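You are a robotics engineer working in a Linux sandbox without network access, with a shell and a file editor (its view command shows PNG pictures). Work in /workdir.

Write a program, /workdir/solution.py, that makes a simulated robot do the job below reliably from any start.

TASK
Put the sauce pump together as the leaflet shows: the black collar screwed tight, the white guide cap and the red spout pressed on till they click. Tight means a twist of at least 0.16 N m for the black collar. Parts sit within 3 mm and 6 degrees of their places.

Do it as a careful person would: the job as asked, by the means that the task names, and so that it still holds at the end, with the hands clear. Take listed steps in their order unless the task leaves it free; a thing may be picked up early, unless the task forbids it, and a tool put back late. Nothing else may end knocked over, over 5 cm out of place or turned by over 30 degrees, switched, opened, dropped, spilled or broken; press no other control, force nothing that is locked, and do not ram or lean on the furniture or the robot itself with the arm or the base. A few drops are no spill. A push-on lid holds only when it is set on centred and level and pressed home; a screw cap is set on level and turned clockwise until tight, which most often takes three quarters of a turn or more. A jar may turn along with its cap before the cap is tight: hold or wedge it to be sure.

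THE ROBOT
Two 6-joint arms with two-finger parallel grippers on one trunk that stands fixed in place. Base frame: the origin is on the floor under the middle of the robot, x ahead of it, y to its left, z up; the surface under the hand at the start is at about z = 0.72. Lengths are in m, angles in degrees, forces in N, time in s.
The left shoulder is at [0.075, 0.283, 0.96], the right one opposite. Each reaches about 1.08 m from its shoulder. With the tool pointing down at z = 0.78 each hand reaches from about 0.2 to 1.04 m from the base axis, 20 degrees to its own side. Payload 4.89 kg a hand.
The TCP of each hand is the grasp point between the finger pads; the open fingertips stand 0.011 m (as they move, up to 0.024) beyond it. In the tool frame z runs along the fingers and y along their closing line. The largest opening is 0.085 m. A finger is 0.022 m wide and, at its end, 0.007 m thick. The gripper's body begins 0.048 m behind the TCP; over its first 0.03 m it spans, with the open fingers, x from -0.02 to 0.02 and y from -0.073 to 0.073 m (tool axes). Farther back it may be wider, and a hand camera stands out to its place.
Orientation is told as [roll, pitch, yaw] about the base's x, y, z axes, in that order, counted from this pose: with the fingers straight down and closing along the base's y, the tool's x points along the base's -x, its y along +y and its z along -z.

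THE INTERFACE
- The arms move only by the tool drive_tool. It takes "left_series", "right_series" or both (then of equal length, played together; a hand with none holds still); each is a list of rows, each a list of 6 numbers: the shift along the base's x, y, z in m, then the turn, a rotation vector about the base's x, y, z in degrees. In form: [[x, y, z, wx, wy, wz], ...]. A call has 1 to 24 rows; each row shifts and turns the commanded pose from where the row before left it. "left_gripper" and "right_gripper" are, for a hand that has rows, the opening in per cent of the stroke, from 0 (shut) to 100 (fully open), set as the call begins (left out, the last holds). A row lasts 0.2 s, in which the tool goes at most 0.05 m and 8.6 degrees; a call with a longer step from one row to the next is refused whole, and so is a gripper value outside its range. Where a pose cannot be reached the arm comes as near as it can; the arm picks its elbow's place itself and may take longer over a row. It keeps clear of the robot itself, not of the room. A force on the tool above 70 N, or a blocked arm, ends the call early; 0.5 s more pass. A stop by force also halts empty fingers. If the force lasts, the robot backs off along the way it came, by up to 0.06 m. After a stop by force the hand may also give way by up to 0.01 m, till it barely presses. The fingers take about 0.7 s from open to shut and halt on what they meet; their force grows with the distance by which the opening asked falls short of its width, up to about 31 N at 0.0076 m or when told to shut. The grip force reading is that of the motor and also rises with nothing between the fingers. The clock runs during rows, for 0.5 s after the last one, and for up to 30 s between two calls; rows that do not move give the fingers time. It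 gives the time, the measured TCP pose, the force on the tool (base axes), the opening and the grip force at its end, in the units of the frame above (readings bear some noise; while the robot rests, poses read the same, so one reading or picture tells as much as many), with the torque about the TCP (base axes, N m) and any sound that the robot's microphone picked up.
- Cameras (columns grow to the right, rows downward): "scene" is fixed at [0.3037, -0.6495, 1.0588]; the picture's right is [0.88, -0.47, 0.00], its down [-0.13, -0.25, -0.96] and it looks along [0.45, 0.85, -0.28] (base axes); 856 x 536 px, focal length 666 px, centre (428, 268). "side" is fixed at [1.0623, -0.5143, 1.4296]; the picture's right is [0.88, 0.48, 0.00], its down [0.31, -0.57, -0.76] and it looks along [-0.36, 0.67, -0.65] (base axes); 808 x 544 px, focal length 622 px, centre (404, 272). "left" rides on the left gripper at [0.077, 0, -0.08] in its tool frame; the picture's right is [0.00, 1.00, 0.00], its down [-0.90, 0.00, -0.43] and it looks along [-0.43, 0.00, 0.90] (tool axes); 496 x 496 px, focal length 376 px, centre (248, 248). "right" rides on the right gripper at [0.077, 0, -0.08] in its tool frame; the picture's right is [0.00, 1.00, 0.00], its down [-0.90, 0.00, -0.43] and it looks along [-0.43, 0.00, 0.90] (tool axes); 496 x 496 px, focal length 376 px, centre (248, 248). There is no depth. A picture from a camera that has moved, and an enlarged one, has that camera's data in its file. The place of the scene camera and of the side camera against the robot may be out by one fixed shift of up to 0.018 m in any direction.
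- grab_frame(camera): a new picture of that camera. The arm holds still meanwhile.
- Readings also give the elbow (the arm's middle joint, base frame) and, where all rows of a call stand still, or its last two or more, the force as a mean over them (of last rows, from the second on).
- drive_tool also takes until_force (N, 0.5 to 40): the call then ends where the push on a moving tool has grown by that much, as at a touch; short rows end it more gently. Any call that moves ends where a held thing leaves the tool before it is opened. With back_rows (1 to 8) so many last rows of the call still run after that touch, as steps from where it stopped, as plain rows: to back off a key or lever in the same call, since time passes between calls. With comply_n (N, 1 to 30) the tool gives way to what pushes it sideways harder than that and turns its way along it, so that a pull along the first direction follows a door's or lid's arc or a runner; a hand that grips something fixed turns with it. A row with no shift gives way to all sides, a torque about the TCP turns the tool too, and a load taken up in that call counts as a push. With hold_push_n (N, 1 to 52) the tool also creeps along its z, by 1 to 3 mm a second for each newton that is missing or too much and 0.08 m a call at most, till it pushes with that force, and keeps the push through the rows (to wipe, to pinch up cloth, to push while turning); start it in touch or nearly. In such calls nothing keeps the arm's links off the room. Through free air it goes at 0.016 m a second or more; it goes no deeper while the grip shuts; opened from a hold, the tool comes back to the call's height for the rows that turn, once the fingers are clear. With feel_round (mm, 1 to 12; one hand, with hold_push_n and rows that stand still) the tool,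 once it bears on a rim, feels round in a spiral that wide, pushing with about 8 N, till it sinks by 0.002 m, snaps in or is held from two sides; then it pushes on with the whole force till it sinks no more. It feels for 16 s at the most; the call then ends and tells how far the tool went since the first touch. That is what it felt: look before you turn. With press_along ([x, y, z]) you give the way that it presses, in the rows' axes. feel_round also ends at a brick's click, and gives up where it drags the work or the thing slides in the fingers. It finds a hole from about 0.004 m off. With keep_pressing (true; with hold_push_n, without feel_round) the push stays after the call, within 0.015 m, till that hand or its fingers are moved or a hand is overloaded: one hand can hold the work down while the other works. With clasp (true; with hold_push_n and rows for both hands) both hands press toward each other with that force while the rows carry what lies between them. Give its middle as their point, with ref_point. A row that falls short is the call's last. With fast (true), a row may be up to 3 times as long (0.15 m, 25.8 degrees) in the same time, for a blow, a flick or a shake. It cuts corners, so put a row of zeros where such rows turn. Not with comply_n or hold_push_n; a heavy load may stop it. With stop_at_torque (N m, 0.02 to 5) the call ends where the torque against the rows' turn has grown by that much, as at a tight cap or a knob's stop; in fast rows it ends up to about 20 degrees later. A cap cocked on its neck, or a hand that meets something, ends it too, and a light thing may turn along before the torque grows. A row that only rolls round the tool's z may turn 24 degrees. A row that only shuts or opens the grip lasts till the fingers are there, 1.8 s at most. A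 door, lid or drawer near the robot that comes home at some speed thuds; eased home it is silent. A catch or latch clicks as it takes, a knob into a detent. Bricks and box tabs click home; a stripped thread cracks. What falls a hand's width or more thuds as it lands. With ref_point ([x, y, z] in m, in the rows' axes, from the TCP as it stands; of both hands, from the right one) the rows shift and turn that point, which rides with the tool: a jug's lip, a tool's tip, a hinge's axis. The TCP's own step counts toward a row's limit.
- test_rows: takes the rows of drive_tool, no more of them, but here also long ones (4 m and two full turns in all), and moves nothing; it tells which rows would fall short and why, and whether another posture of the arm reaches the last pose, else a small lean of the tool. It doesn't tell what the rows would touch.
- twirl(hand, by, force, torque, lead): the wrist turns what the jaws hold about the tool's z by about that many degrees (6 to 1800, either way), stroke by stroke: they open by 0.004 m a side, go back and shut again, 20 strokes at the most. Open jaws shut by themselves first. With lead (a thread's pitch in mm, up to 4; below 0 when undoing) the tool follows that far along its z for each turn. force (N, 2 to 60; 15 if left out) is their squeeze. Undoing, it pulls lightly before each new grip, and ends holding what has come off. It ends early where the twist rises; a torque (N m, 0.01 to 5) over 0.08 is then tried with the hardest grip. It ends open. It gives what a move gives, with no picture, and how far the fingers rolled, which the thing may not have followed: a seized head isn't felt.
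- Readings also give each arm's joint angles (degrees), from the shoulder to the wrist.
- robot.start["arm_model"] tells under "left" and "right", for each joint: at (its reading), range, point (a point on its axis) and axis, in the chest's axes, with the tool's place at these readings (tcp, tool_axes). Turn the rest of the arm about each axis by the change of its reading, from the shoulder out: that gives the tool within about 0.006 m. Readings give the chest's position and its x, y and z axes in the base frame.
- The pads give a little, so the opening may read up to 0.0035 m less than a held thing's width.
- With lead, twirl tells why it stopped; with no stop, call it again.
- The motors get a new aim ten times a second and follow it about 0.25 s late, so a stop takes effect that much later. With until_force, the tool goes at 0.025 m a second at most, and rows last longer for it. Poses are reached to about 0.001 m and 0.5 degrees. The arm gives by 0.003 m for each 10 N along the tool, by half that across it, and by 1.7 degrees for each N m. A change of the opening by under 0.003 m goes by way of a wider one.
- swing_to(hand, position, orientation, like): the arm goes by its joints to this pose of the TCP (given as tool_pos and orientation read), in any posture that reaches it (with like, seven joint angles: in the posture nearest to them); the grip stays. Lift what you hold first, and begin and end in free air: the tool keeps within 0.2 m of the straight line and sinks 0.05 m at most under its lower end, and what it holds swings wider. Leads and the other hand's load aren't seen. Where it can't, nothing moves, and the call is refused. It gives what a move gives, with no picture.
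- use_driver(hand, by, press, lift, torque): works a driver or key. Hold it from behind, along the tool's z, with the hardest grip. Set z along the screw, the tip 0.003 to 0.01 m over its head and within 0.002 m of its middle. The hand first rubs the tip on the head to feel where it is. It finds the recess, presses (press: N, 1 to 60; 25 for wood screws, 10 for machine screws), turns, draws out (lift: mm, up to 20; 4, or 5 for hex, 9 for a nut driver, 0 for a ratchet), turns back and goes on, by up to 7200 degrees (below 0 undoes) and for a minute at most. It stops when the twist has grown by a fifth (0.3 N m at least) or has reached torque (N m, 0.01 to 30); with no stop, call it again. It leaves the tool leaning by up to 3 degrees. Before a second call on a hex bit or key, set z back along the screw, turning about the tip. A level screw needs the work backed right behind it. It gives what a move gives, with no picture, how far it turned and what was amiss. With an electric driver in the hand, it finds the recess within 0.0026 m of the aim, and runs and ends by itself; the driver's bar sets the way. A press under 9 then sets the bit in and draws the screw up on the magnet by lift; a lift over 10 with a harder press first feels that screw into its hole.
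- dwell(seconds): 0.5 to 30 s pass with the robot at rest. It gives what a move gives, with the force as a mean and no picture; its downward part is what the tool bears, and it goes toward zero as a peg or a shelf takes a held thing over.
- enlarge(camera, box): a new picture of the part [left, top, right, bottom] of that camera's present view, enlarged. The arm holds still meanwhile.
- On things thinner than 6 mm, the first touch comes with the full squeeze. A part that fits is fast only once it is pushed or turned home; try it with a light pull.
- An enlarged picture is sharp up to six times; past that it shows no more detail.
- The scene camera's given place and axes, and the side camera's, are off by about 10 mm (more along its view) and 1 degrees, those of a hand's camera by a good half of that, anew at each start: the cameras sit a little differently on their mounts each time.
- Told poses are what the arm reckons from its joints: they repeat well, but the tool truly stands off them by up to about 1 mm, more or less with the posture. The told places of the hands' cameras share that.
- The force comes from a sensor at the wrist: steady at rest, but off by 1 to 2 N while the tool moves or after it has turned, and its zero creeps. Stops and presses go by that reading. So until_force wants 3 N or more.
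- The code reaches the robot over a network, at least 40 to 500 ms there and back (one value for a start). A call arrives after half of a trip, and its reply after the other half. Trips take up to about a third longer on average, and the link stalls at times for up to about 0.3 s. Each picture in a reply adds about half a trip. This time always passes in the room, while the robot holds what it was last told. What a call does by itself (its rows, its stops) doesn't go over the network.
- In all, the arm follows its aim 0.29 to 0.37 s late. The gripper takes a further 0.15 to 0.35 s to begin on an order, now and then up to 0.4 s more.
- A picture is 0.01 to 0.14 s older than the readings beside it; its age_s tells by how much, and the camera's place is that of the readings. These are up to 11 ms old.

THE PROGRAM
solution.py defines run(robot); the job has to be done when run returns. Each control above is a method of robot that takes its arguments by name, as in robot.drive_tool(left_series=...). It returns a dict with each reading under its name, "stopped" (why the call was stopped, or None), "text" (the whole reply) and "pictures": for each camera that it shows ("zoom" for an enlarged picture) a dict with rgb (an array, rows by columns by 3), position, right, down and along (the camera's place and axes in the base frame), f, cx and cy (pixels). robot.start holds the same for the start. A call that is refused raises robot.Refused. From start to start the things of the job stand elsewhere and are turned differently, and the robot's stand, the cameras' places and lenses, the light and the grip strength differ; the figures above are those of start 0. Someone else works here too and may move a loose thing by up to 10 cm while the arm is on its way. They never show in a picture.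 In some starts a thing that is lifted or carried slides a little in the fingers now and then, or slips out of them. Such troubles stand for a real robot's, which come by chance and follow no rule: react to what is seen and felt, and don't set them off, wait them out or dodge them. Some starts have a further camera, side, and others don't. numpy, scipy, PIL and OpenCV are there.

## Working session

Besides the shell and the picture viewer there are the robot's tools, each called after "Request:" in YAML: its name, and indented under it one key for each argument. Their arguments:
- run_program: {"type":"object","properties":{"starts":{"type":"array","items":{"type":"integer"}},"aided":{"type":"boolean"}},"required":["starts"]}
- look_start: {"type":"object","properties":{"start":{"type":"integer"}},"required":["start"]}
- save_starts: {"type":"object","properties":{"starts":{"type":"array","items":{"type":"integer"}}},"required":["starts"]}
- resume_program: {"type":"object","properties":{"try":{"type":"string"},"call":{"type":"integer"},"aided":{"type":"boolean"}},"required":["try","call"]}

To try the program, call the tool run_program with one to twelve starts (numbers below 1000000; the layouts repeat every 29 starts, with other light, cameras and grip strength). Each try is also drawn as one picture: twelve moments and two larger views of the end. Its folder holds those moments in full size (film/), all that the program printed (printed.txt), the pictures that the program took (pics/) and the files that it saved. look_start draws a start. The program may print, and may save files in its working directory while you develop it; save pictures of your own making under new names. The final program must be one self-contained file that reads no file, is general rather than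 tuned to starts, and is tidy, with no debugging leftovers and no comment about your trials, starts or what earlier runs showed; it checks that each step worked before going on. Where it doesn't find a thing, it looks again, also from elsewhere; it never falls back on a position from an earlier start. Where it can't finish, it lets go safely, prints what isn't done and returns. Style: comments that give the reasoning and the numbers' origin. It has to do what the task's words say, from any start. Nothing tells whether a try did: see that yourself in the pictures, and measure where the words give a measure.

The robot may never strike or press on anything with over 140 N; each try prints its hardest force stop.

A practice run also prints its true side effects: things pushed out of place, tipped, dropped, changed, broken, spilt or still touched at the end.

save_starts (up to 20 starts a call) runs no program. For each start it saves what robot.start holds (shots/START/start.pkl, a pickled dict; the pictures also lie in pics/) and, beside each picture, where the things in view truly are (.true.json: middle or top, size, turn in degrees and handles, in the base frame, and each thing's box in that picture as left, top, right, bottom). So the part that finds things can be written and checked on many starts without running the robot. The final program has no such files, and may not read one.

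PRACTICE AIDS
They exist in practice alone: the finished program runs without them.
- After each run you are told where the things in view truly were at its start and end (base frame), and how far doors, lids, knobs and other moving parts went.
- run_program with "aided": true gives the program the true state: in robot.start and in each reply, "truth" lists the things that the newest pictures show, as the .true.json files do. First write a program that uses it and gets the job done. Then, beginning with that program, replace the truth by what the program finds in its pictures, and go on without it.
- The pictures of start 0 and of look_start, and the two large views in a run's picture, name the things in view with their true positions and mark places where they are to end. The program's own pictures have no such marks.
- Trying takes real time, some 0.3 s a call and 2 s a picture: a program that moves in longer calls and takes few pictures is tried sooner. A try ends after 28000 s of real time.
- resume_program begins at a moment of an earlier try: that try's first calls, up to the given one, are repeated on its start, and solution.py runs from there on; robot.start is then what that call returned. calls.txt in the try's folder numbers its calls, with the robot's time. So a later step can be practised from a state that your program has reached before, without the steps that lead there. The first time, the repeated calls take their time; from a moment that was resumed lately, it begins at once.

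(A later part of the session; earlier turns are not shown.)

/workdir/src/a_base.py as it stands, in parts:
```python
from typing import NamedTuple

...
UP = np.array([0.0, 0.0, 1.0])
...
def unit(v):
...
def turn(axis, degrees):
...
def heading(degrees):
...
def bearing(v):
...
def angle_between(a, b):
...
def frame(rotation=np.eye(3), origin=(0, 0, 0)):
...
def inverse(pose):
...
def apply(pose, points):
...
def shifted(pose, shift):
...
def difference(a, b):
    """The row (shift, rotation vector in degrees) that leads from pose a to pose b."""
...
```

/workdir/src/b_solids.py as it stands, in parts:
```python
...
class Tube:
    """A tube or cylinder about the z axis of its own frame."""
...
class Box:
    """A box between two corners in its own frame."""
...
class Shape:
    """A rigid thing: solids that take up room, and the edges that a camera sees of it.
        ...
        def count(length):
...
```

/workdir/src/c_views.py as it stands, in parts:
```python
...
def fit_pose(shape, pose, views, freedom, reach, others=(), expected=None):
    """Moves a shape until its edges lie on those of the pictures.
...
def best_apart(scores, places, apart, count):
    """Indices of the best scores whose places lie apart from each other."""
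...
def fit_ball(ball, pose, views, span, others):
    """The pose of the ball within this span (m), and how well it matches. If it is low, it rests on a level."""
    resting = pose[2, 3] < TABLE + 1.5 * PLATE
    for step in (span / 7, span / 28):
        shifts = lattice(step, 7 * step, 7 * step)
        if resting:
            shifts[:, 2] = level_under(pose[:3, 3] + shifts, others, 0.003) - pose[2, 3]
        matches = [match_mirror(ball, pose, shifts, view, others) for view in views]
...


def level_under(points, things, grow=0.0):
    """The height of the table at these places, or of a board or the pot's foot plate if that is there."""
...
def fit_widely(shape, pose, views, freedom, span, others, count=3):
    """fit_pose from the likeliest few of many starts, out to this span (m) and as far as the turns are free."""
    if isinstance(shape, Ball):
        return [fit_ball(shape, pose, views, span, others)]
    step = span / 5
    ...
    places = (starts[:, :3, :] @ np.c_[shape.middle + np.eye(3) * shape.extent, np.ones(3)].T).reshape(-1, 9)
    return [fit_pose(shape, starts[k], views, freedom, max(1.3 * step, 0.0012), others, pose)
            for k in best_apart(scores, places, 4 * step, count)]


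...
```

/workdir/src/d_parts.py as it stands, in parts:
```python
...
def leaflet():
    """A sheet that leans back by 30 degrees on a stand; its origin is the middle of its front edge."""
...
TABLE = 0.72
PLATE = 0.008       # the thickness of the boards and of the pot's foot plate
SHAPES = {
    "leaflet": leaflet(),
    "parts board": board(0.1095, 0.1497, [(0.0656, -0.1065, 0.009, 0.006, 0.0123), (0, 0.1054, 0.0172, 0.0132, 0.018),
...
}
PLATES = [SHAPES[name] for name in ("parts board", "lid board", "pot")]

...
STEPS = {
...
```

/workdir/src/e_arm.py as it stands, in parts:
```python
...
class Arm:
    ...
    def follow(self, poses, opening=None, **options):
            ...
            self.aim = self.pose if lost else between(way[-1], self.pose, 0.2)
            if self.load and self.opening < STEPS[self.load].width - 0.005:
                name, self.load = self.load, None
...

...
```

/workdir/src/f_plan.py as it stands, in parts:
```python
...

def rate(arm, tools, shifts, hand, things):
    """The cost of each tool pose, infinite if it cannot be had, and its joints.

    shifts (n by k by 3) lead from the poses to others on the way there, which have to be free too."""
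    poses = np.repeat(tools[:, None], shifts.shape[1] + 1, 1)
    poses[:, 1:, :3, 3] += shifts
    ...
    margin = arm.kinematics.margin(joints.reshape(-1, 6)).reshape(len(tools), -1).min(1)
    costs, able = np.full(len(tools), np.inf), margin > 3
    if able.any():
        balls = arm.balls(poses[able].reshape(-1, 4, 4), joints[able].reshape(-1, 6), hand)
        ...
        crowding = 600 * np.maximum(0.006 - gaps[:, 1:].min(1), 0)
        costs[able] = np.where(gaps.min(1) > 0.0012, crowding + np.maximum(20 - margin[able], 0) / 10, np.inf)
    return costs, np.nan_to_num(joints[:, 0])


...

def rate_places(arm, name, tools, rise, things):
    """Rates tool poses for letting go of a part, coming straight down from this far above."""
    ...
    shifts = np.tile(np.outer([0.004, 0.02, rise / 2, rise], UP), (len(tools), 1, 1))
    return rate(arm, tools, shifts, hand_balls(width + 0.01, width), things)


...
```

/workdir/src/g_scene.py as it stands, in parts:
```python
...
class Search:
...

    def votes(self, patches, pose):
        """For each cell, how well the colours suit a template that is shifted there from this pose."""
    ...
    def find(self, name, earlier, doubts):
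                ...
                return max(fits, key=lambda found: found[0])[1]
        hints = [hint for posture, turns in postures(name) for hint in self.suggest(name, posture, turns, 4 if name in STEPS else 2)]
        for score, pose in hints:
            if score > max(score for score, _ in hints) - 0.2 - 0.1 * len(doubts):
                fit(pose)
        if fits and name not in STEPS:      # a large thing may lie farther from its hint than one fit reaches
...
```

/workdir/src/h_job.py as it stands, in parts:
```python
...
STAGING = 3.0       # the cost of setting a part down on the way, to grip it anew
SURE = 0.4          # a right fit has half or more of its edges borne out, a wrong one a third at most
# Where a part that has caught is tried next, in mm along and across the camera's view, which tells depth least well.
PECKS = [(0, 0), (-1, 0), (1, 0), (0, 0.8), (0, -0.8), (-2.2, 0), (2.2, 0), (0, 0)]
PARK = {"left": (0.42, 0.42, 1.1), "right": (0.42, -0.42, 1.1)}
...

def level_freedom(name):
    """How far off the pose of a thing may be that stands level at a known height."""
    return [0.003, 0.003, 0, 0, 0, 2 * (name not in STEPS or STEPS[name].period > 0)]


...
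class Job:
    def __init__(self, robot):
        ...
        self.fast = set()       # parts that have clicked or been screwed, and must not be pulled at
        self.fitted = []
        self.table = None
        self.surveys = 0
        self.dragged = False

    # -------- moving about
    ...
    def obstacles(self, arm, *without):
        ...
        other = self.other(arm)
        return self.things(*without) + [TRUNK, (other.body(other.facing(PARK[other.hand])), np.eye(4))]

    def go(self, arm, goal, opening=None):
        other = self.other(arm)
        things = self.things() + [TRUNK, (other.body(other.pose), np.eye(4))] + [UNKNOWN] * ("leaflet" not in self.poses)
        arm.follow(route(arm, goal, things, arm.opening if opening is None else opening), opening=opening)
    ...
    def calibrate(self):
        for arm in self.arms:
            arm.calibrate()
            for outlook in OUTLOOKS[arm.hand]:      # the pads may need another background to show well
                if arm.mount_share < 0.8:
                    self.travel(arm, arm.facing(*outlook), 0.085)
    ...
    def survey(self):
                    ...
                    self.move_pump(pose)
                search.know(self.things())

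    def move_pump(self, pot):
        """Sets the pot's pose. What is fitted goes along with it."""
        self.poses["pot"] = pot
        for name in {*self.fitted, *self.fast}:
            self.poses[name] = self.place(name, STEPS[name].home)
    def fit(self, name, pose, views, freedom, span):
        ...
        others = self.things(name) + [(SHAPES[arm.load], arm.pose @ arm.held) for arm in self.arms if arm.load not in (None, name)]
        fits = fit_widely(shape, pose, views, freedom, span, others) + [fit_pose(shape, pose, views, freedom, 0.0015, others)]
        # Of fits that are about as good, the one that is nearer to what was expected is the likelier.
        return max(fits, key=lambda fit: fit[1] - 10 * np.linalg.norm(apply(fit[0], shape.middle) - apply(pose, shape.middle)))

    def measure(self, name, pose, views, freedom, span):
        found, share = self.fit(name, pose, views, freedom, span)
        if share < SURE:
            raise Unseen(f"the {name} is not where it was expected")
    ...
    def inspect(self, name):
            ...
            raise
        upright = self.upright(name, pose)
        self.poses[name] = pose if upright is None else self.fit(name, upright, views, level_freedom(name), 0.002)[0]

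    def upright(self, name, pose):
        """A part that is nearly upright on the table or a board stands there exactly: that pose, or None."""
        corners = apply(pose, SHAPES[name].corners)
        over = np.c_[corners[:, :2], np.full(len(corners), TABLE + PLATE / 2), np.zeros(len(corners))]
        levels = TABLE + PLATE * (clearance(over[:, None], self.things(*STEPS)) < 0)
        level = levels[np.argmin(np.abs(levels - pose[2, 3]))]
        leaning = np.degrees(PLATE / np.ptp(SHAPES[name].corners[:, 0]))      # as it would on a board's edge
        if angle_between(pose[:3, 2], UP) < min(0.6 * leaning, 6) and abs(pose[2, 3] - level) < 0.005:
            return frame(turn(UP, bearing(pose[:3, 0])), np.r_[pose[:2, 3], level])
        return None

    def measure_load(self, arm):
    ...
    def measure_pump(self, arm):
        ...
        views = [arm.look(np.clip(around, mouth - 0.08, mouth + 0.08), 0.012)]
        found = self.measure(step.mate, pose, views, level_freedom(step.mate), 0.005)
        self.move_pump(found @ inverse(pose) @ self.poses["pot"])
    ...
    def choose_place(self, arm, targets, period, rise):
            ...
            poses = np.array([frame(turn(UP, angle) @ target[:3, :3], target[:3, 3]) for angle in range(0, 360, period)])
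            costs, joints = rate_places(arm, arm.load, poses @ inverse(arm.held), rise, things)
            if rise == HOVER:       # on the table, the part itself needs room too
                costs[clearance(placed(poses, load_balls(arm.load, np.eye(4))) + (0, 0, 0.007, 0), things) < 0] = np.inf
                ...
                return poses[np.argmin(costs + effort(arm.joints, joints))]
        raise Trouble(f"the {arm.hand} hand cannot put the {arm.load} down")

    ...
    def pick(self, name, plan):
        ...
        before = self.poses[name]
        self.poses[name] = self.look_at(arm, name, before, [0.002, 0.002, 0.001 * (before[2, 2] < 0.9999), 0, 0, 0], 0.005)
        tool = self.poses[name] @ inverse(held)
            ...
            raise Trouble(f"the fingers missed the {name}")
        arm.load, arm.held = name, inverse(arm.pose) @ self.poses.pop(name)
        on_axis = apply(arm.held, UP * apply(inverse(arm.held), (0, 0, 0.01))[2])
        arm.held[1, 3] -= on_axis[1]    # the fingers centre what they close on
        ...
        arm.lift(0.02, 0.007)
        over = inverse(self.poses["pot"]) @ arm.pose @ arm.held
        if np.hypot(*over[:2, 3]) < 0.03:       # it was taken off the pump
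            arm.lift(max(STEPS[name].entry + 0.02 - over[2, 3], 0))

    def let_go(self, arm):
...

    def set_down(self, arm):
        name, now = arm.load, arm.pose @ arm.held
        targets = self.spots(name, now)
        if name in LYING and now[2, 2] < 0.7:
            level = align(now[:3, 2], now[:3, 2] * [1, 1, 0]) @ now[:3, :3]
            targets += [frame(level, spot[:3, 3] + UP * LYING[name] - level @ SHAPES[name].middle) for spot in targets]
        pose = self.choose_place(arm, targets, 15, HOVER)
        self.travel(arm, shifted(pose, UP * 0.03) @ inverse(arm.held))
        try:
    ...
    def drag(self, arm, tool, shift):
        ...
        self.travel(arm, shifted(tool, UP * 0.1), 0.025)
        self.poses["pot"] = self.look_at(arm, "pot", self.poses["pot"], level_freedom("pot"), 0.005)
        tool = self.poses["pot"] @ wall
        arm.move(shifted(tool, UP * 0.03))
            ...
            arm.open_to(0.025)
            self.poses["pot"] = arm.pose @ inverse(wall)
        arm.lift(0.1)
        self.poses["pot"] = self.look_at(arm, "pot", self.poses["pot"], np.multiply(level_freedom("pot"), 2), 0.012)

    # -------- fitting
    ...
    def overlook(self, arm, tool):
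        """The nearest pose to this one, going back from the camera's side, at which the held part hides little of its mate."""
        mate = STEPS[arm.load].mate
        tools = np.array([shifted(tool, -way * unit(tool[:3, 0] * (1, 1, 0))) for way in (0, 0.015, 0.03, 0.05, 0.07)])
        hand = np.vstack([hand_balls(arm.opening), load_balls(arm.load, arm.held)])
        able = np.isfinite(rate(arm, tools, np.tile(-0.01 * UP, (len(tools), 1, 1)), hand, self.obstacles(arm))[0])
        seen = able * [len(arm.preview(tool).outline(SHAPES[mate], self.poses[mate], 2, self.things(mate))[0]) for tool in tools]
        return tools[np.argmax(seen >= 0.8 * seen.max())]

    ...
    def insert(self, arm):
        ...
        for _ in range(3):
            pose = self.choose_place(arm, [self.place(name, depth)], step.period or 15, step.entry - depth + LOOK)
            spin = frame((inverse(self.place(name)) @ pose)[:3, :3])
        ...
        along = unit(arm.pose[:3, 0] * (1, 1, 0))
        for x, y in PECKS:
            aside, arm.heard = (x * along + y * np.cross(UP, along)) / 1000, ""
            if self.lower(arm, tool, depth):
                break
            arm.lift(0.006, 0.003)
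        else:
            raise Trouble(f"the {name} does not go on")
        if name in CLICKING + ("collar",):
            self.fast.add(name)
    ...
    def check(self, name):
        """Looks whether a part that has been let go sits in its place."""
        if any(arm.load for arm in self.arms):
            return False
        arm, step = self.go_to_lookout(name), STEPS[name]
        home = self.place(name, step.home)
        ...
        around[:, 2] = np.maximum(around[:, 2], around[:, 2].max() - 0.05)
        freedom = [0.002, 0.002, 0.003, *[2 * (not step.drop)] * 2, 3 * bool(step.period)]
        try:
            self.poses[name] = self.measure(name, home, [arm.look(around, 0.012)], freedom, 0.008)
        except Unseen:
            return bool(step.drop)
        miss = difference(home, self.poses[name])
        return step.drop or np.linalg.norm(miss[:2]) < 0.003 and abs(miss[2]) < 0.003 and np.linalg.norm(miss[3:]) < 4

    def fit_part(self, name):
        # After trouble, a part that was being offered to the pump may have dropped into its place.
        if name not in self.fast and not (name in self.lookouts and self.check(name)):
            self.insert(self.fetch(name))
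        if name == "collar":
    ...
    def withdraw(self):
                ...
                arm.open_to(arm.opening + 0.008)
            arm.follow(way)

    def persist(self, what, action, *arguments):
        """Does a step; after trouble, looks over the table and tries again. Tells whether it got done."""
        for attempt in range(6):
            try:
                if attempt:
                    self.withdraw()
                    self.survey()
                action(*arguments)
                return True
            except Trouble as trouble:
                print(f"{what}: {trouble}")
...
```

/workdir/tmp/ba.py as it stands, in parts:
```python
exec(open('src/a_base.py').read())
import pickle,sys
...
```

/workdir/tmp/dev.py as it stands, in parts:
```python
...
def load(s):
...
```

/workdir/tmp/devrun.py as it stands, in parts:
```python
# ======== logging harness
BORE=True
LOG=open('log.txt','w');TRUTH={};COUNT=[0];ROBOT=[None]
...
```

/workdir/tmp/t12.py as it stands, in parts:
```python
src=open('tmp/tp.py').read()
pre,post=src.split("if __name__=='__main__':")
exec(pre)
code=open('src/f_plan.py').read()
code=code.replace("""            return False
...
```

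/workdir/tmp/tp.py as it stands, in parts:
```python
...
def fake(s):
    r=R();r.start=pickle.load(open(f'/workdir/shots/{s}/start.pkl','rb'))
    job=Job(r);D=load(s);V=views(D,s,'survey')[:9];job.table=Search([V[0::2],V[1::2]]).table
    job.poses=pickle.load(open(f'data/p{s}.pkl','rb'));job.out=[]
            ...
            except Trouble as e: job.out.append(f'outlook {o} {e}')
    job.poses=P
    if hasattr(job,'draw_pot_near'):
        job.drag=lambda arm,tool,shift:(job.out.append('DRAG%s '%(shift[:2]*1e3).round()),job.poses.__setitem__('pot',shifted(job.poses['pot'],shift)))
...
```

```bash
cd /workdir; python3 - <<'E'
def sub(p,pairs):
    s=open(p).read()
    for a,b in pairs:
        assert s.count(a)==1,(p,a,s.count(a))
        s=s.replace(a,b)
    open(p,'w').write(s)
sub('src/c_views.py',[('''    return [fit_pose(shape, starts[k], views, freedom, max(1.3 * step, 0.0012), others, pose)
            for k in best_apart(scores, places, 4 * step, count)]
''','''    return [fit_pose(shape, start, views, freedom, max(1.3 * step, 0.0012), others, pose)
            for start in [pose, *starts[best_apart(scores, places, 4 * step, count)]]]
'''),('''"""fit_pose from the likeliest few of many starts,''','''"""fit_pose from this pose and the likeliest few others,''')])
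sub('src/d_parts.py',[('''PLATES = [''','''# What shows of the ball and of the spring when one looks down the barrel.
SUNK = {"ball": Shape([Tube(0.001, 0, 0.016)], [(0.008, 0.008)]),
        "spring": Shape([Tube(0.001, 0, 0.083)], [(0.0119, 0.082), (0.0098, 0.082)])}
PLATES = [''')])
sub('src/g_scene.py',[('''self.suggest(name, posture, turns, 4 if name in STEPS else 2)]
        for score, pose in hints:
            if score > max(score for score, _ in hints) - 0.2 - 0.1 * len(doubts):
''','''self.suggest(name, posture, turns, count)]
        for score, pose in hints:
            if name == "ball" or score > max(score for score, _ in hints) - 0.2 - 0.1 * len(doubts):
'''),('''        hints = [hint for''','''        count = 10 if name == "ball" else 4 if name in STEPS else 2     # any grey speck may be the ball
        hints = [hint for'''),
('''    def votes(self''','''    def wall(self, leaflet):
        """The wall that the table stands against, behind the leaflet: a shape and its pose."""
        points = CELLS[self.table > 0]
        along = cv2.minAreaRect(points.astype(np.float32))[2]
        back = turn(UP, along + 90 * round((bearing(leaflet[:3, 1]) - along) / 90))
        way = max((points @ back[:2, 0]).max(), (apply(leaflet, SHAPES["leaflet"].corners) @ back[:, 0]).max())
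        return Shape([Box((way, -2, 0), (way + 1, 2, 3))]), frame(back)

    def votes(self''')])
sub('src/f_plan.py',[('def rate(arm, tools, shifts, hand, things):','def rate(arm, tools, shifts, hand, things, reserve=1.0):'),
('''which have to be free too."""''','''which have to be free too.
    The reserve is for what may yet turn out differently."""'''),
('margin > 3\n','margin > 3 * reserve\n'),('gaps.min(1) > 0.0012,','gaps.min(1) > 0.0012 * reserve,'),
('def rate_places(arm, name, tools, rise, things):','def rate_places(arm, name, tools, rise, things, reserve=1.0):'),
('hand_balls(width + 0.01, width), things)','hand_balls(width + 0.01, width), things, reserve)')])
sub('src/e_arm.py',[('''            if self.load and self.opening < STEPS[self.load].width - 0.005:''','''            if self.load and (self.opening < STEPS[self.load].width - 0.005 or "left the tool" in str(stopped)):''')])
sub('src/h_job.py',[
('''SURE = 0.4          # a right fit has half or more of its edges borne out, a wrong one a third at most
''','''# A right fit has half or more of its edges borne out, a wrong one a third at most. The spring's sides
# show only where a coil touches them, and an empty spot gives it 0.15.
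SURE = {name: 0.25 if name == "spring" else 0.4 for name in SHAPES}
'''),
('''def level_freedom(name):
    """How far off the pose of a thing may be that stands level at a known height."""
    return [0.003, 0.003, 0, 0, 0, 2 * (name not in STEPS or STEPS[name].period > 0)]
''','''def level_freedom(name, pose):
    """How far off the pose of a thing may be that stands or lies at a known height, or that leans."""
    if abs(pose[2, 0]) > 0.99999:
        return [0, 0.003, 0.003, 2, 0, 0]
    return [0.003, 0.003, 0.001 * (pose[2, 2] < 0.99999), 0, 0, 2 * (name not in STEPS or STEPS[name].period > 0)]
'''),
('''        self.fitted = []
        self.table = None
''','''        self.fitted = []
        self.origins = {}       # where each part was last picked up from the table
        self.table = None
        self.fixtures = [TRUNK, UNKNOWN]
'''),
('''return self.things(*without) + [TRUNK, (other.body(other.facing(PARK[other.hand])), np.eye(4))]''','''return self.things(*without) + self.fixtures + [(other.body(other.facing(PARK[other.hand])), np.eye(4))]'''),
('''self.things() + [TRUNK, (other.body(other.pose), np.eye(4))] + [UNKNOWN] * ("leaflet" not in self.poses)''','''self.things() + self.fixtures + [(other.body(other.pose), np.eye(4))]'''),
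('''                search.know(self.things())

''','''                search.know(self.things())
        if "leaflet" in self.poses:
            self.fixtures = [TRUNK, search.wall(self.poses["leaflet"])]

'''),
('''        """Sets the pot's pose. What is fitted goes along with it."""
        self.poses["pot"] = pot
''','''        """Sets the pot's pose, level on the table. What is fitted goes along with it."""
        self.poses["pot"] = frame(turn(UP, bearing(pot[:3, 0])), np.r_[pot[:2, 3], TABLE])
'''),
('''        fits = fit_widely(shape, pose, views, freedom, span, others) + [fit_pose(shape, pose, views, freedom, 0.0015, others)]
''','''        fits = fit_widely(shape, pose, views, freedom, span, others)
'''),
('if share < SURE:','if share < SURE[name]:'),
('''        upright = self.upright(name, pose)
        self.poses[name] = pose if upright is None else self.fit(name, upright, views, level_freedom(name), 0.002)[0]

    def upright(self, name, pose):
        """A part that is nearly upright on the table or a board stands there exactly: that pose, or None."""
        corners = apply(pose, SHAPES[name].corners)
        over = np.c_[corners[:, :2], np.full(len(corners), TABLE + PLATE / 2), np.zeros(len(corners))]
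        levels = TABLE + PLATE * (clearance(over[:, None], self.things(*STEPS)) < 0)
        level = levels[np.argmin(np.abs(levels - pose[2, 3]))]
        leaning = np.degrees(PLATE / np.ptp(SHAPES[name].corners[:, 0]))      # as it would on a board's edge
        if angle_between(pose[:3, 2], UP) < min(0.6 * leaning, 6) and abs(pose[2, 3] - level) < 0.005:
            return frame(turn(UP, bearing(pose[:3, 0])), np.r_[pose[:2, 3], level])
        return None
''','''        flat = self.flat(name, pose)
        self.poses[name] = pose if flat is None else self.fit(name, flat, views, level_freedom(name, flat), 0.003)[0]

    def flat(self, name, pose):
        """A part that nearly stands or lies flat on the table or a board does so exactly: that pose, or None."""
        shape, lying = SHAPES[name], abs(pose[2, 2]) < 0.5 and name in ("spring", "piston")
        middle, height = apply(pose, shape.middle), LYING[name] if lying else shape.middle[2]
        axes = turn(UP, bearing(pose[:3, 2 * lying])) @ turn([0, 1, 0], 90 * lying)
        levels = level_under(apply(pose, shape.corners), self.things())
        level = levels[np.argmin(np.abs(levels + height - middle[2]))]
        leaning = np.degrees(PLATE / np.ptp(shape.corners[:, 2 * lying]))      # as it would on a board's edge
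        limit = min(0.6 * leaning, 6) if np.ptp(levels) else 7
        if angle_between(pose[:3, 2], axes[:, 2]) < limit and abs(middle[2] - level - height) < 0.006:
            return frame(axes, np.r_[middle[:2], level + height] - axes @ shape.middle)
        return None
'''),
('views, level_freedom(step.mate), 0.005)','views, level_freedom(step.mate, pose), 0.005)'),
('''poses @ inverse(arm.held), rise, things)
''','''poses @ inverse(arm.held), rise, things, reserve=0.2)
'''),
('''before, [0.002, 0.002, 0.001 * (before[2, 2] < 0.9999), 0, 0, 0], 0.005)''','''before, level_freedom(name, before), 0.005)'''),
('''        arm.load, arm.held = name, inverse(arm.pose) @ self.poses.pop(name)
''','''        pose = self.poses.pop(name)
        arm.load, arm.held = name, inverse(arm.pose) @ pose
'''),
('''        over = inverse(self.poses["pot"]) @ arm.pose @ arm.held
        if np.hypot(*over[:2, 3]) < 0.03:       # it was taken off the pump
            arm.lift(max(STEPS[name].entry + 0.02 - over[2, 3], 0))
''','''        if np.linalg.norm((pose - self.place(name))[:2, 3]) < 0.03:     # it is taken off the pump
            arm.lift(max(STEPS[name].entry - self.height(pose), 0))
        else:
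            self.origins[name] = pose
'''),
('''    def set_down(self, arm):
        name, now = arm.load, arm.pose @ arm.held
        targets = self.spots(name, now)
''','''    def set_down(self, arm):
        """Sets the held part down where there is room: upright if that can be, else lying, else as it was found."""
        name, now = arm.load, arm.pose @ arm.held
        targets = self.spots(name, now)
'''),
('''        pose = self.choose_place(arm, targets, 15, HOVER)
''','''        pose = self.choose_place(arm, targets + [self.origins.get(name, now)], 5, HOVER)
'''),
('''self.poses["pot"] = self.look_at(arm, "pot", self.poses["pot"], level_freedom("pot"), 0.005)
''','''self.measure_pot(arm, 0.005)
'''),
('''            self.poses["pot"] = arm.pose @ inverse(wall)
        arm.lift(0.1)
        self.poses["pot"] = self.look_at(arm, "pot", self.poses["pot"], np.multiply(level_freedom("pot"), 2), 0.012)
''','''            self.move_pump(arm.pose @ inverse(wall))
        arm.lift(0.1)
        self.measure_pot(arm, 0.012)

    def measure_pot(self, arm, span):
        pot = self.poses["pot"]
        self.move_pump(self.look_at(arm, "pot", pot, np.multiply(level_freedom("pot", pot), span / 0.005), span))
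'''),
('''        """The nearest pose to this one, going back from the camera's side, at which the held part hides little of its mate."""
        mate = STEPS[arm.load].mate
        tools = np.array([shifted(tool, -way * unit(tool[:3, 0] * (1, 1, 0))) for way in (0, 0.015, 0.03, 0.05, 0.07)])
''','''        """The nearest pose to this one at which the held part hides little of its mate."""
        mate, back = STEPS[arm.load].mate, bearing(-tool[:3, 0])
        tools = np.array([tool] + [shifted(tool, way * heading(back + angle)) for way in (0.015, 0.03, 0.05, 0.08)
                                   for angle in (0, 45, -45, 90, -90, 135, -135, 180)])
'''),
('''self.obstacles(arm))[0])
        seen = able''','''self.obstacles(arm), 0.2)[0])
        seen = able'''),
('np.argmax(seen >= 0.8 * seen.max())','np.argmax(seen >= 0.7 * seen.max())'),
('step.period or 15, step.entry - depth + LOOK)','step.period or 5, step.entry - depth + LOOK)'),
('''        for x, y in PECKS:
            aside, arm.heard = (x * along + y * np.cross(UP, along)) / 1000, ""
            if self.lower(arm, tool, depth):
                break
            arm.lift(0.006, 0.003)
        else:
            raise Trouble(f"the {name} does not go on")
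''','''        pecks = [(x * along + y * np.cross(UP, along)) / 1000 for x, y in PECKS]
        for _ in range(14):
            arm.heard = ""
            if self.lower(arm, tool, depth):
                break
            push = arm.force
            arm.lift(0.006, 0.003)
            push = (push - arm.force) * (1, 1, 0)
            # A chamfer pushes the part toward the hole; at rest the readings scatter by about 0.4 N.
            guided = np.linalg.norm(push) > 1.2 and np.linalg.norm(aside) < 0.0035
            aside = aside + 0.001 * unit(push) if guided else pecks.pop(0) if pecks else np.zeros(3)
        else:
            raise Trouble(f"the {name} does not go on")
'''),
('PECKS = [(0, 0), (-1, 0), (1, 0), (0, 0.8), (0, -0.8), (-2.2, 0), (2.2, 0), (0, 0)]','PECKS = [(-1, 0), (1, 0), (0, 0.8), (0, -0.8), (-2.2, 0), (2.2, 0), (0, 2), (0, -2)]'),
('''        if any(arm.load for arm in self.arms):
            return False
        arm, step''','''        arm, step'''),
('''        freedom = [0.002, 0.002, 0.003, *[2 * (not step.drop)] * 2, 3 * bool(step.period)]
        try:
            self.poses[name] = self.measure(name, home, [arm.look(around, 0.012)], freedom, 0.008)
        except Unseen:
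            return bool(step.drop)
        miss = difference(home, self.poses[name])
        return step.drop or np.linalg.norm''','''        views = [arm.look(around, 0.012)]
        if name in SUNK:        # the empty bore bears out a third of that circle at most
            return max(share for _, share in fit_widely(SUNK[name], home, views, [0.002, 0.002, 0, 0, 0, 0], 0.004, ())) > 0.45
        try:
            self.poses[name] = self.measure(name, home, views, [0.002, 0.002, 0.003, 2, 2, 3 * bool(step.period)], 0.008)
        except Unseen:
            return False
        miss = difference(home, self.poses[name])
        return np.linalg.norm'''),
('''        if name not in self.fast and not (name in self.lookouts and self.check(name)):
''','''        offered = name in self.lookouts and not any(arm.load for arm in self.arms)
        if name not in self.fast and not (offered and self.check(name)):
'''),
('''            arm.follow(way)

''','''            arm.follow(way)

    def unload(self):
        for arm in self.arms:
            if arm.load:
                self.set_down(arm)

'''),
('''                    self.withdraw()
                    self.survey()
''','''                    self.withdraw()
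                    with contextlib.suppress(NoWay):        # a survey may yet show room for the part
                        self.unload()
                    self.survey()
'''),
('''            for arm in self.arms:
                if arm.load:
                    self.set_down(arm)
            if name not in self.poses:''','''            self.unload()
            if name not in self.poses:'''),
('''        for arm in self.arms:
            if arm.load:
                self.set_down(arm)
        for arm in sorted(self.arms, key=lambda arm: arm.pose[2, 3]):''','''        self.unload()
        for arm in sorted(self.arms, key=lambda arm: arm.pose[2, 3]):'''),
('''raise Trouble(f"the {arm.hand} hand cannot put the {arm.load} down")''','''raise NoWay(f"the {arm.hand} hand cannot put the {arm.load} down")'''),
])
sub('src/a_base.py',[('from typing import NamedTuple','import contextlib\nfrom typing import NamedTuple')])
E
cat > tmp/b6.py <<'E'
exec(open('tmp/dev.py').read())
import re
for f in sorted(glob.glob('runs/01[58]_start*/log.txt')):
    out=[]
    for l in open(f):
        w=l.split()
        if re.search('FIT.*check (ball|spring)',l) and '018' in f:
            F=loadfit(f[:-7]+w[3]+'.pkl');t=F['truth'];inside=np.linalg.norm(np.array(t['centre'][:2])-F['pose'][:2,3])<.01
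            out.append('%s%s%.2f'%(w[5][0],'+' if inside else '-',max(s for _,s in fit_widely(SUNK[w[5]],F['pose'],F['views'],[.002,.002,0,0,0,0],.004,()))))
        elif re.search('FIT \\S+ \\S+ ball',l):
            F=loadfit(f[:-7]+w[3]+'.pkl')
            if F['loads']:
                p,s=fit_ball(SHAPES['ball'],F['pose'],F['views'],F['span'],F['others']);out.append('held %.2f %s (edge %.2f)'%(s,((centre('ball',p)-F['truth']['centre'])*1e3).round(1),F['share']))
    print(f[5:-8],*out)
F=loadfit('runs/018_start4/f007.pkl');p0=frame(turn(UP,bearing(F['pose'][:3,0])),F['pose'][:3,3])
for p,s in fit_widely(SHAPES['pot'],p0,F['views'],F['freedom'],F['span'],F['others']): print(((centre('pot',p)-F['truth']['centre'])*1e3).round(1),round(s,2))
for s in range(20):
    D=load(s);V=views(D,s,'survey')[:9];S=Search([V[0::2],V[1::2]]);P=pickle.load(open(f'data/p{s}.pkl','rb'));sh,p=S.wall(P['leaflet'])
    print('%d:%.0f/%.2f/%.2f'%(s,bearing(p[:3,0]),sh.corners[:,0].min(),sh.distance(apply(inverse(p),[q[:3,3] for n,q in P.items() if n in STEPS])).min()),end=' ')
E
python3 tmp/b6.py
```

```text
015_start0
015_start1 held 0.07 [-1.7  0.3 -1.2] (edge 0.56)
015_start3 held 0.08 [ 0.5 -1.2 -1. ] (edge 0.73)
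018_start0 b-0.25 b-0.28 b-0.27 held 0.16 [1.1 0.8 0.4] (edge 0.72) held 0.11 [ 1.6  0.6 -0.1] (edge 0.76) b+0.99 s-0.19 s+0.50
018_start1 b-0.20 b-0.19 b-0.20 b-0.18 b-0.20 b-0.22
018_start14 b-0.26 b-0.27 b-0.28 b-0.27 b-0.26 b-0.27
018_start2 b-0.21 held 0.03 [-0.7  0.8  0.1] (edge 0.82) held -0.05 [ 0.3  0.9 -1.7] (edge 0.74) b+0.99 s-0.15 s-0.19 s-0.17 s-0.19 s-0.17 s-0.17
018_start4
018_start9 b-0.18 held 0.20 [ 0.5 -0.5  0.3] (edge 0.76) held 0.14 [-0.2 -0.4 -0.1] (edge 0.65) b+0.99 s-0.14 s+0.55
[-0.  -0.6  0.8] 0.76
[-1.9  1.3  0.8] 0.79
[-0.  -0.6  0.8] 0.76
[ 2.2 -2.7  0.8] 0.73
0:0/1.25/0.29 1:-45/0.95/0.32 2:-45/0.90/0.32 3:0/1.30/0.33 4:-45/1.00/0.23 5:-45/0.90/0.31 6:-45/0.90/0.29 7:-45/1.00/0.25 8:0/1.25/0.35 9:-45/1.00/0.29 10:-45/0.90/0.29 11:0/1.25/0.30 12:-45/0.95/0.36 13:0/1.25/0.23 14:-45/0.90/0.32 15:-45/0.95/0.32 16:-45/0.95/0.32 17:0/1.25/0.21 18:-45/0.90/0.27 19:-45/0.94/0.29 
```

```bash
cd /workdir; cat > tmp/sub.py <<'E'
def sub(p,pairs):
    s=open(p).read()
    for a,b in pairs:
        assert s.count(a)==1,(p,a,s.count(a))
        s=s.replace(a,b)
    open(p,'w').write(s)
E
python3 - <<'E'
exec(open('tmp/sub.py').read())
sub('src/c_views.py',[('''    """The pose of the ball within this span (m), and how well it matches. If it is low, it rests on a level."""
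    resting = pose[2, 3] < TABLE + 1.5 * PLATE
''','''    """The pose of the ball as it rests within this span (m), and how well it matches."""
'''),('''        if resting:
            shifts[:, 2] =''','''        shifts[:, 2] ='''),('''    if isinstance(shape, Ball):
''','''    if isinstance(shape, Ball) and pose[2, 3] < TABLE + 1.5 * PLATE:       # in the fingers, its rim shows well
''')])
sub('src/h_job.py',[('''        if name in SUNK:        # the empty bore bears out a third of that circle at most
            return max(share for _, share in fit_widely(SUNK[name], home, views, [0.002, 0.002, 0, 0, 0, 0], 0.004, ())) > 0.45
''','''        if name in SUNK:        # the bore's own edges bear out some of these circles, hence the higher bar
            fits = fit_widely(SUNK[name], home, views, [0.002, 0.002, 0, 0, 0, 0], 0.004, ())
            return max(share for _, share in fits) > SURE[name] + 0.08
'''),
('''        return max(fits, key=lambda fit: fit[1] - 10 * np.linalg.norm(apply(fit[0], shape.middle) - apply(pose, shape.middle)))
''','''        ways = np.linalg.norm([apply(found, shape.middle) - apply(pose, shape.middle) for found, _ in fits], axis=1)
        return fits[np.argmax([share for _, share in fits] - np.minimum(0.3 * (ways / span) ** 2, 0.1))]
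''')])
sub('tmp/devrun.py',[('BORE=True','BORE=False')])
sub('tmp/tp.py',[("    job.poses=P\n","    job.poses=P;job.fixtures=[TRUNK,job.search.wall(P['leaflet'])];job.check=lambda n:(job.go_to_lookout(n),True)[1]\n"),("job.table=Search([V[0::2],V[1::2]]).table","job.search=Search([V[0::2],V[1::2]]);job.table=job.search.table")])
E
export OMP_NUM_THREADS=1 OPENBLAS_NUM_THREADS=1; (timeout 570 python3 tmp/tp.py 0 1 2 3 4 5 6 7 8 9 > tmp/o1.txt 2>&1 &) ; timeout 570 python3 tmp/tp.py 10 11 12 13 14 15 16 17 18 19; sleep 15; cat tmp/o1.txt
```

```text
10 lid:l0/2 barr:l0/1 coll:l0/1 ball:l0/1 spri:l0/0 pist:l15/1 cap:l0/2 ring:l0/1 cup:l45/4 spou:l0/1  1323 17s
11 lid:l0/1 barr:l15/2 coll:l0/1 ball:l0/2 spri:r0/3 l15/1 pist:l15/1 cap:r0/5 l15/3 ring:r15/6 l15/3 cup:l0/0 spou:l15/2  1777 24s
12 lid:l15/2 barr:l15/3 coll:l0/1 ball:l0/2 spri:l0/0 pist:l0/0 cap:l0/2 ring:l0/2 cup:l0/0 spou:l0/1  1317 16s
13 lid:l0/1 barr:l15/3 coll:l0/1 ball:l0/2 spri:l0/0 pist:l0/0 cap:r30/7 l0/2 ring:l0/1 cup:l0/0 spou:l15/3  1482 20s
14 lid:l0/1 barr:l0/1 coll:l0/1 ball:l0/2 spri:r90/10 l0/0 pist:r90/19 l90/19 l0/0 cap:l0/2 ring:l0/2 cup:l0/2 spou:l0/1  1670 36s
15 lid:l0/1 barr:l15/4 coll:r0/1 ball:l0/2 spri:l0/0 pist:l0/0 cap:l0/2 ring:l0/2 cup:l0/0 spou:l0/2  1335 19s
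16 lid:l0/2 barr:l0/1 coll:l0/1 ball:l15/3 spri:l0/1 pist:l0/0 cap:l0/2 ring:l0/2 cup:l45/7 l0/2 spou:l0/1  1366 26s
17 lid:l0/1 barr:l15/4 coll:r0/4 l0/1 ball:l0/2 spri:l0/0 pist:l0/0 cap:l15/3 ring:l0/1 cup:l0/1 spou:l0/2  1459 20s
18 lid:l0/1 barr:l45/7 l0/1 coll:l0/1 ball:l0/1 spri:l0/0 pist:l0/0 cap:l0/2 ring:l15/3 cup:l15/2 spou:l0/1  1380 21s
19 lid:l0/1 barr:l15/2 coll:l0/1 ball:l0/1 spri:l0/0 pist:l0/0 cap:l0/2 ring:l15/3 cup:r0/1 spou:r0/2  1409 20s
0 lid:l0/1 barr:l0/1 coll:r15/6 l0/1 ball:r15/3 spri:l0/1 pist:l0/0 cap:l0/2 ring:r15/5 cup:l0/1 spou:l0/2  1669 18s
1 lid:l0/1 barr:l30/5 l15/2 coll:l15/6 l0/1 ball:l0/2 spri:l0/1 pist:l0/1 cap:l0/2 ring:l0/2 cup:l15/2 spou:l0/2  1423 23s
2 lid:l0/1 barr:l30/6 l0/1 coll:l0/1 ball:l15/5 spri:r90/11 l0/0 pist:l0/0 cap:l0/2 ring:l0/1 cup:l0/1 spou:l0/1  1573 22s
3 lid:l0/1 barr:l0/1 coll:r45/8 l0/1 ball:l0/1 spri:l15/2 pist:l0/0 cap:r0/5 l0/2 ring:l0/2 cup:l0/0 spou:l0/1  1669 23s
4 DRAG[-39.  16.] lid:l0/1 barr:l0/1 coll:l0/1 ball:l0/2 spri:l0/0 pist:r15/2 cap:r15/3 ring:l0/1 cup:r45/4 spou:l0/1  1537 22s
5 lid:l0/1 barr:l30/6 l0/1 coll:l0/1 ball:l0/2 spri:l0/0 pist:l0/0 cap:l0/2 ring:l0/2 cup:l0/1 spou:l15/4  1399 26s
6 lid:l0/1 barr:l30/5 l0/1 coll:l0/1 ball:l0/2 spri:l0/0 pist:l0/0 cap:l0/2 ring:l0/1 cup:l0/0 spou:l0/1  1370 20s
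7 lid:l0/1 barr:l30/6 l0/1 coll:l0/1 ball:l0/2 spri:l0/0 pist:l0/0 cap:r15/3 ring:r15/3 cup:l30/3 spou:l0/2  1471 22s
8 lid:l0/1 barr:l0/1 coll:l0/1 ball:l0/1 spri:l0/1 pist:l15/1 cap:l15/3 ring:l0/2 cup:l0/0 spou:r0/4 l0/1  1474 22s
9 DRAG[-38.  18.] lid:l0/1 barr:l15/2 coll:l0/1 ball:l0/2 spri:r15/2 pist:l15/1 cap:l15/3 ring:l0/3 cup:l45/4 spou:r15/3  1427 25s
```

```bash
cd /workdir; wc -l src/*.py; ls runs | tail -5; cat tmp/build.py; cat tmp/devrun.py
```

```text
  162 src/a_base.py
  118 src/b_solids.py
  250 src/c_views.py
  108 src/d_parts.py
  189 src/e_arm.py
  140 src/f_plan.py
  224 src/g_scene.py
  616 src/h_job.py
 1807 total
018_start1
018_start14
018_start2
018_start4
018_start9
import sys,glob,base64
s=''.join(open(f).read() for f in sorted(glob.glob('/workdir/src/*.py')))
if len(sys.argv)>1:
    s+=open('/workdir/tmp/devkit.py').read()
    if len(sys.argv)>2: s+='\nimport base64\nSTATE=pickle.loads(base64.b64decode(%r))\n'%base64.b64encode(open(sys.argv[2],'rb').read()).decode()
    s+=open(sys.argv[1]).read()
open('/workdir/solution.py','w').write(s);compile(s,'solution.py','exec')
# ======== logging harness
BORE=False
LOG=open('log.txt','w');TRUTH={};COUNT=[0];ROBOT=[None]
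import builtins,traceback
def log(*a): builtins.print('#%d t%.0f'%(ROBOT[0].n,ROBOT[0].t),*a,file=LOG,flush=True)
def print(*a): builtins.print('#%d t%.0f'%(ROBOT[0].n,ROBOT[0].t),*a);log('PRINT',*a)
class Logged:
    def __init__(s,robot): s.robot=robot;s.start=robot.start;s.Refused=robot.Refused;s.n=0;s.t=0;ROBOT[0]=s
    def __getattr__(s,k):
        f=getattr(s.robot,k)
        def call(**a):
            if s.t>1700: raise SystemError('time')
            r=f(**a);s.n+=1;s.t=r.get('t',s.t)
            if r.get('pictures'):
                for t in r.get('truth') or []: TRUTH[NAMES.get(t['name'],t['name'])]=dict(t,n=s.n)
            if k in('drive_tool','twirl','dwell'):
                h='right' if 'right_series' in a or a.get('hand')=='right' else 'left'
                extra={x:y for x,y in r.items() if not x.startswith(('left_','right_','chest','left joints','right joints')) and x not in('t','text','truth','pictures') and not x.startswith('stopped in') and y}
                opt={x:(round(y,1) if isinstance(y,float) else y) for x,y in a.items() if not x.endswith('series')}
                log('   ',k[:5],h[0],len(a.get(h+'_series',[])),opt or '',r[h+'_tool_pos'],'F',r[h+'_ft_force'],'T',r[h+'_torque'],'o',r[h+'_opening'],{x:(y[:y.find(';')][-40:] if x=='stopped' and 'was asked' in y else y) for x,y in extra.items()} or '')
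            return r
        return call
def wrapfit(f):
    def fit(self,name,pose,views,freedom,span,*a,**k):
        caller=[c for c in [x.name for x in traceback.extract_stack()][::-1] if c not in('measure','look_at','fit')][0]
        t0=time.process_time();p,share=f(self,name,pose,views,freedom,span,*a,**k);COUNT[0]+=1;tr=TRUTH.get(name);err=''
        if tr and tr['n']==self.robot.n:
            off={'pot':(.04,0,.0525),'spout':(.049,0,.0135)}.get(name,SHAPES[name].middle)
            err='ERR %s tilt %.0f true %s'%(((apply(p,off)-tr['centre'])*1e3).round(1),angle_between(p[:3,2],UP),tr['tilt'])
            if name in('pot','spout','lid'): err+=' yaw %.1f'%wrap(bearing(p[:3,0])-tr['yaw'],90)
        log('FIT f%03d %s %s share %.2f moved'%(COUNT[0],caller,name,share),(difference(pose,p)*[1e3,1e3,1e3,1,1,1]).round(1),'at',(p[:3,3]*1000).round(1),err,'%.1fs'%(time.process_time()-t0))
        if views:
            ims=[cv2.resize(draw(v,[(SHAPES[name],p)],self.things(name)),(496,496)) for v in views]
            cv2.imwrite('f%03d_%s.jpg'%(COUNT[0],name),np.hstack(ims))
            pickle.dump(dict(name=name,pose=pose,found=p,share=share,freedom=freedom,span=span,truth=tr,poses=self.poses,loads=[(a.load,a.pose@a.held) for a in self.arms if a.load],
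                views=[dict(tool=v.tool,pose=v.pose,f=v.f,centre=v.centre,rgb=cv2.imencode('.jpg',v.rgb,[1,95])[1],opening=v.opening) for v in views]),open('f%03d.pkl'%COUNT[0],'wb'))
        return p,share
    return fit
import sys
Job.fit=wrapfit(Job.fit)
def wraplook(f):
    def look(self,*a,**k):
        v=f(self,*a,**k);v.opening=self.opening;return v
    return look
Arm.look=wraplook(Arm.look)
def traced(name):
    f=getattr(Job,name)
    def g(self,*a,**k):
        if name=='fit_part': save(self,a[0]+str(self.robot.n))
        if name=='fit_part' and a[0] in('ball','spring') and a[0] not in self.lookouts and BORE:
            self.lookouts[a[0]]=self.lookouts['collar'];keep=dict(self.poses);log('EMPTY BORE');self.check(a[0]);self.poses=keep;del self.lookouts[a[0]]
        t0=time.process_time();r=f(self,*a,**k)
        if name=='plan':
            if sys._getframe(1).f_code.co_name=='fetch': log('PLAN',a[0],r and (r.arm.hand,'cost %.1f lean %.0f'%(r.cost,angle_between(-r.tool[:3,2],self.poses[a[0]][:3,2])),r.opening,r.direct),'%.1fs'%(time.process_time()-t0))
        elif name=='survey':
            log('SURVEY %.0fs'%(time.process_time()-t0),{n:(None if n not in self.poses else ((apply(self.poses[n],{'pot':(.04,0,.0525),'spout':(.049,0,.0135)}.get(n,SHAPES[n].middle))-TRUTH[n]['centre'])*1e3).round().astype(int).tolist() if n in TRUTH else self.poses[n][:3,3].round(3).tolist()) for n in SHAPES if n!='leaflet'})
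        elif name=='calibrate': log('CAL',[round(x.mount_share,2) for x in self.arms])
        elif name=='fit_part': log('DONE',a[0])
        elif name=='lower': log('LOWER',a[0].load,r,'rest %.1f'%((self.height(a[0].pose@a[0].held)-a[2])*1e3))
        elif name=='check': log('CHECK',a[0],r)
        else: log(name.upper(),*[x for x in a if isinstance(x,str)])
        return r
    setattr(Job,name,g)
for n in('plan','survey','calibrate','fit_part','set_down','drag','lower','check'): traced(n)
def save(job,tag):
    pickle.dump(dict(n=job.robot.n,model=MODEL,arms=[{k:v for k,v in vars(a).items() if k not in('robot','kinematics')} for a in job.arms],job={**{k:v for k,v in vars(job).items() if k not in('robot','arms')},'lookouts':{n:(job.arms.index(a),p) for n,(a,p) in job.lookouts.items()}}),open('state_'+tag+'.pkl','wb'))
def run(robot):
    global MODEL
    robot=Logged(robot);state=globals().get('STATE')
    if state:
        MODEL=state['model'];robot.n=state['n'];robot.start={**MODEL,**robot.dwell(seconds=.5)}
    else: MODEL={k:robot.start[k] for k in('arm_model','chest axes','chest position')}
    job=Job(robot)
    if state:
        vars(job).update(state['job']);job.prepare=lambda:None;job.lookouts={n:(job.arms[a],p) for n,(a,p) in job.lookouts.items()}
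        for a,d in zip(job.arms,state['arms']): vars(a).update(d)
    try: job.work()
    except Exception as e: traceback.print_exc(file=LOG);print('CRASH',repr(e)[:100])
```

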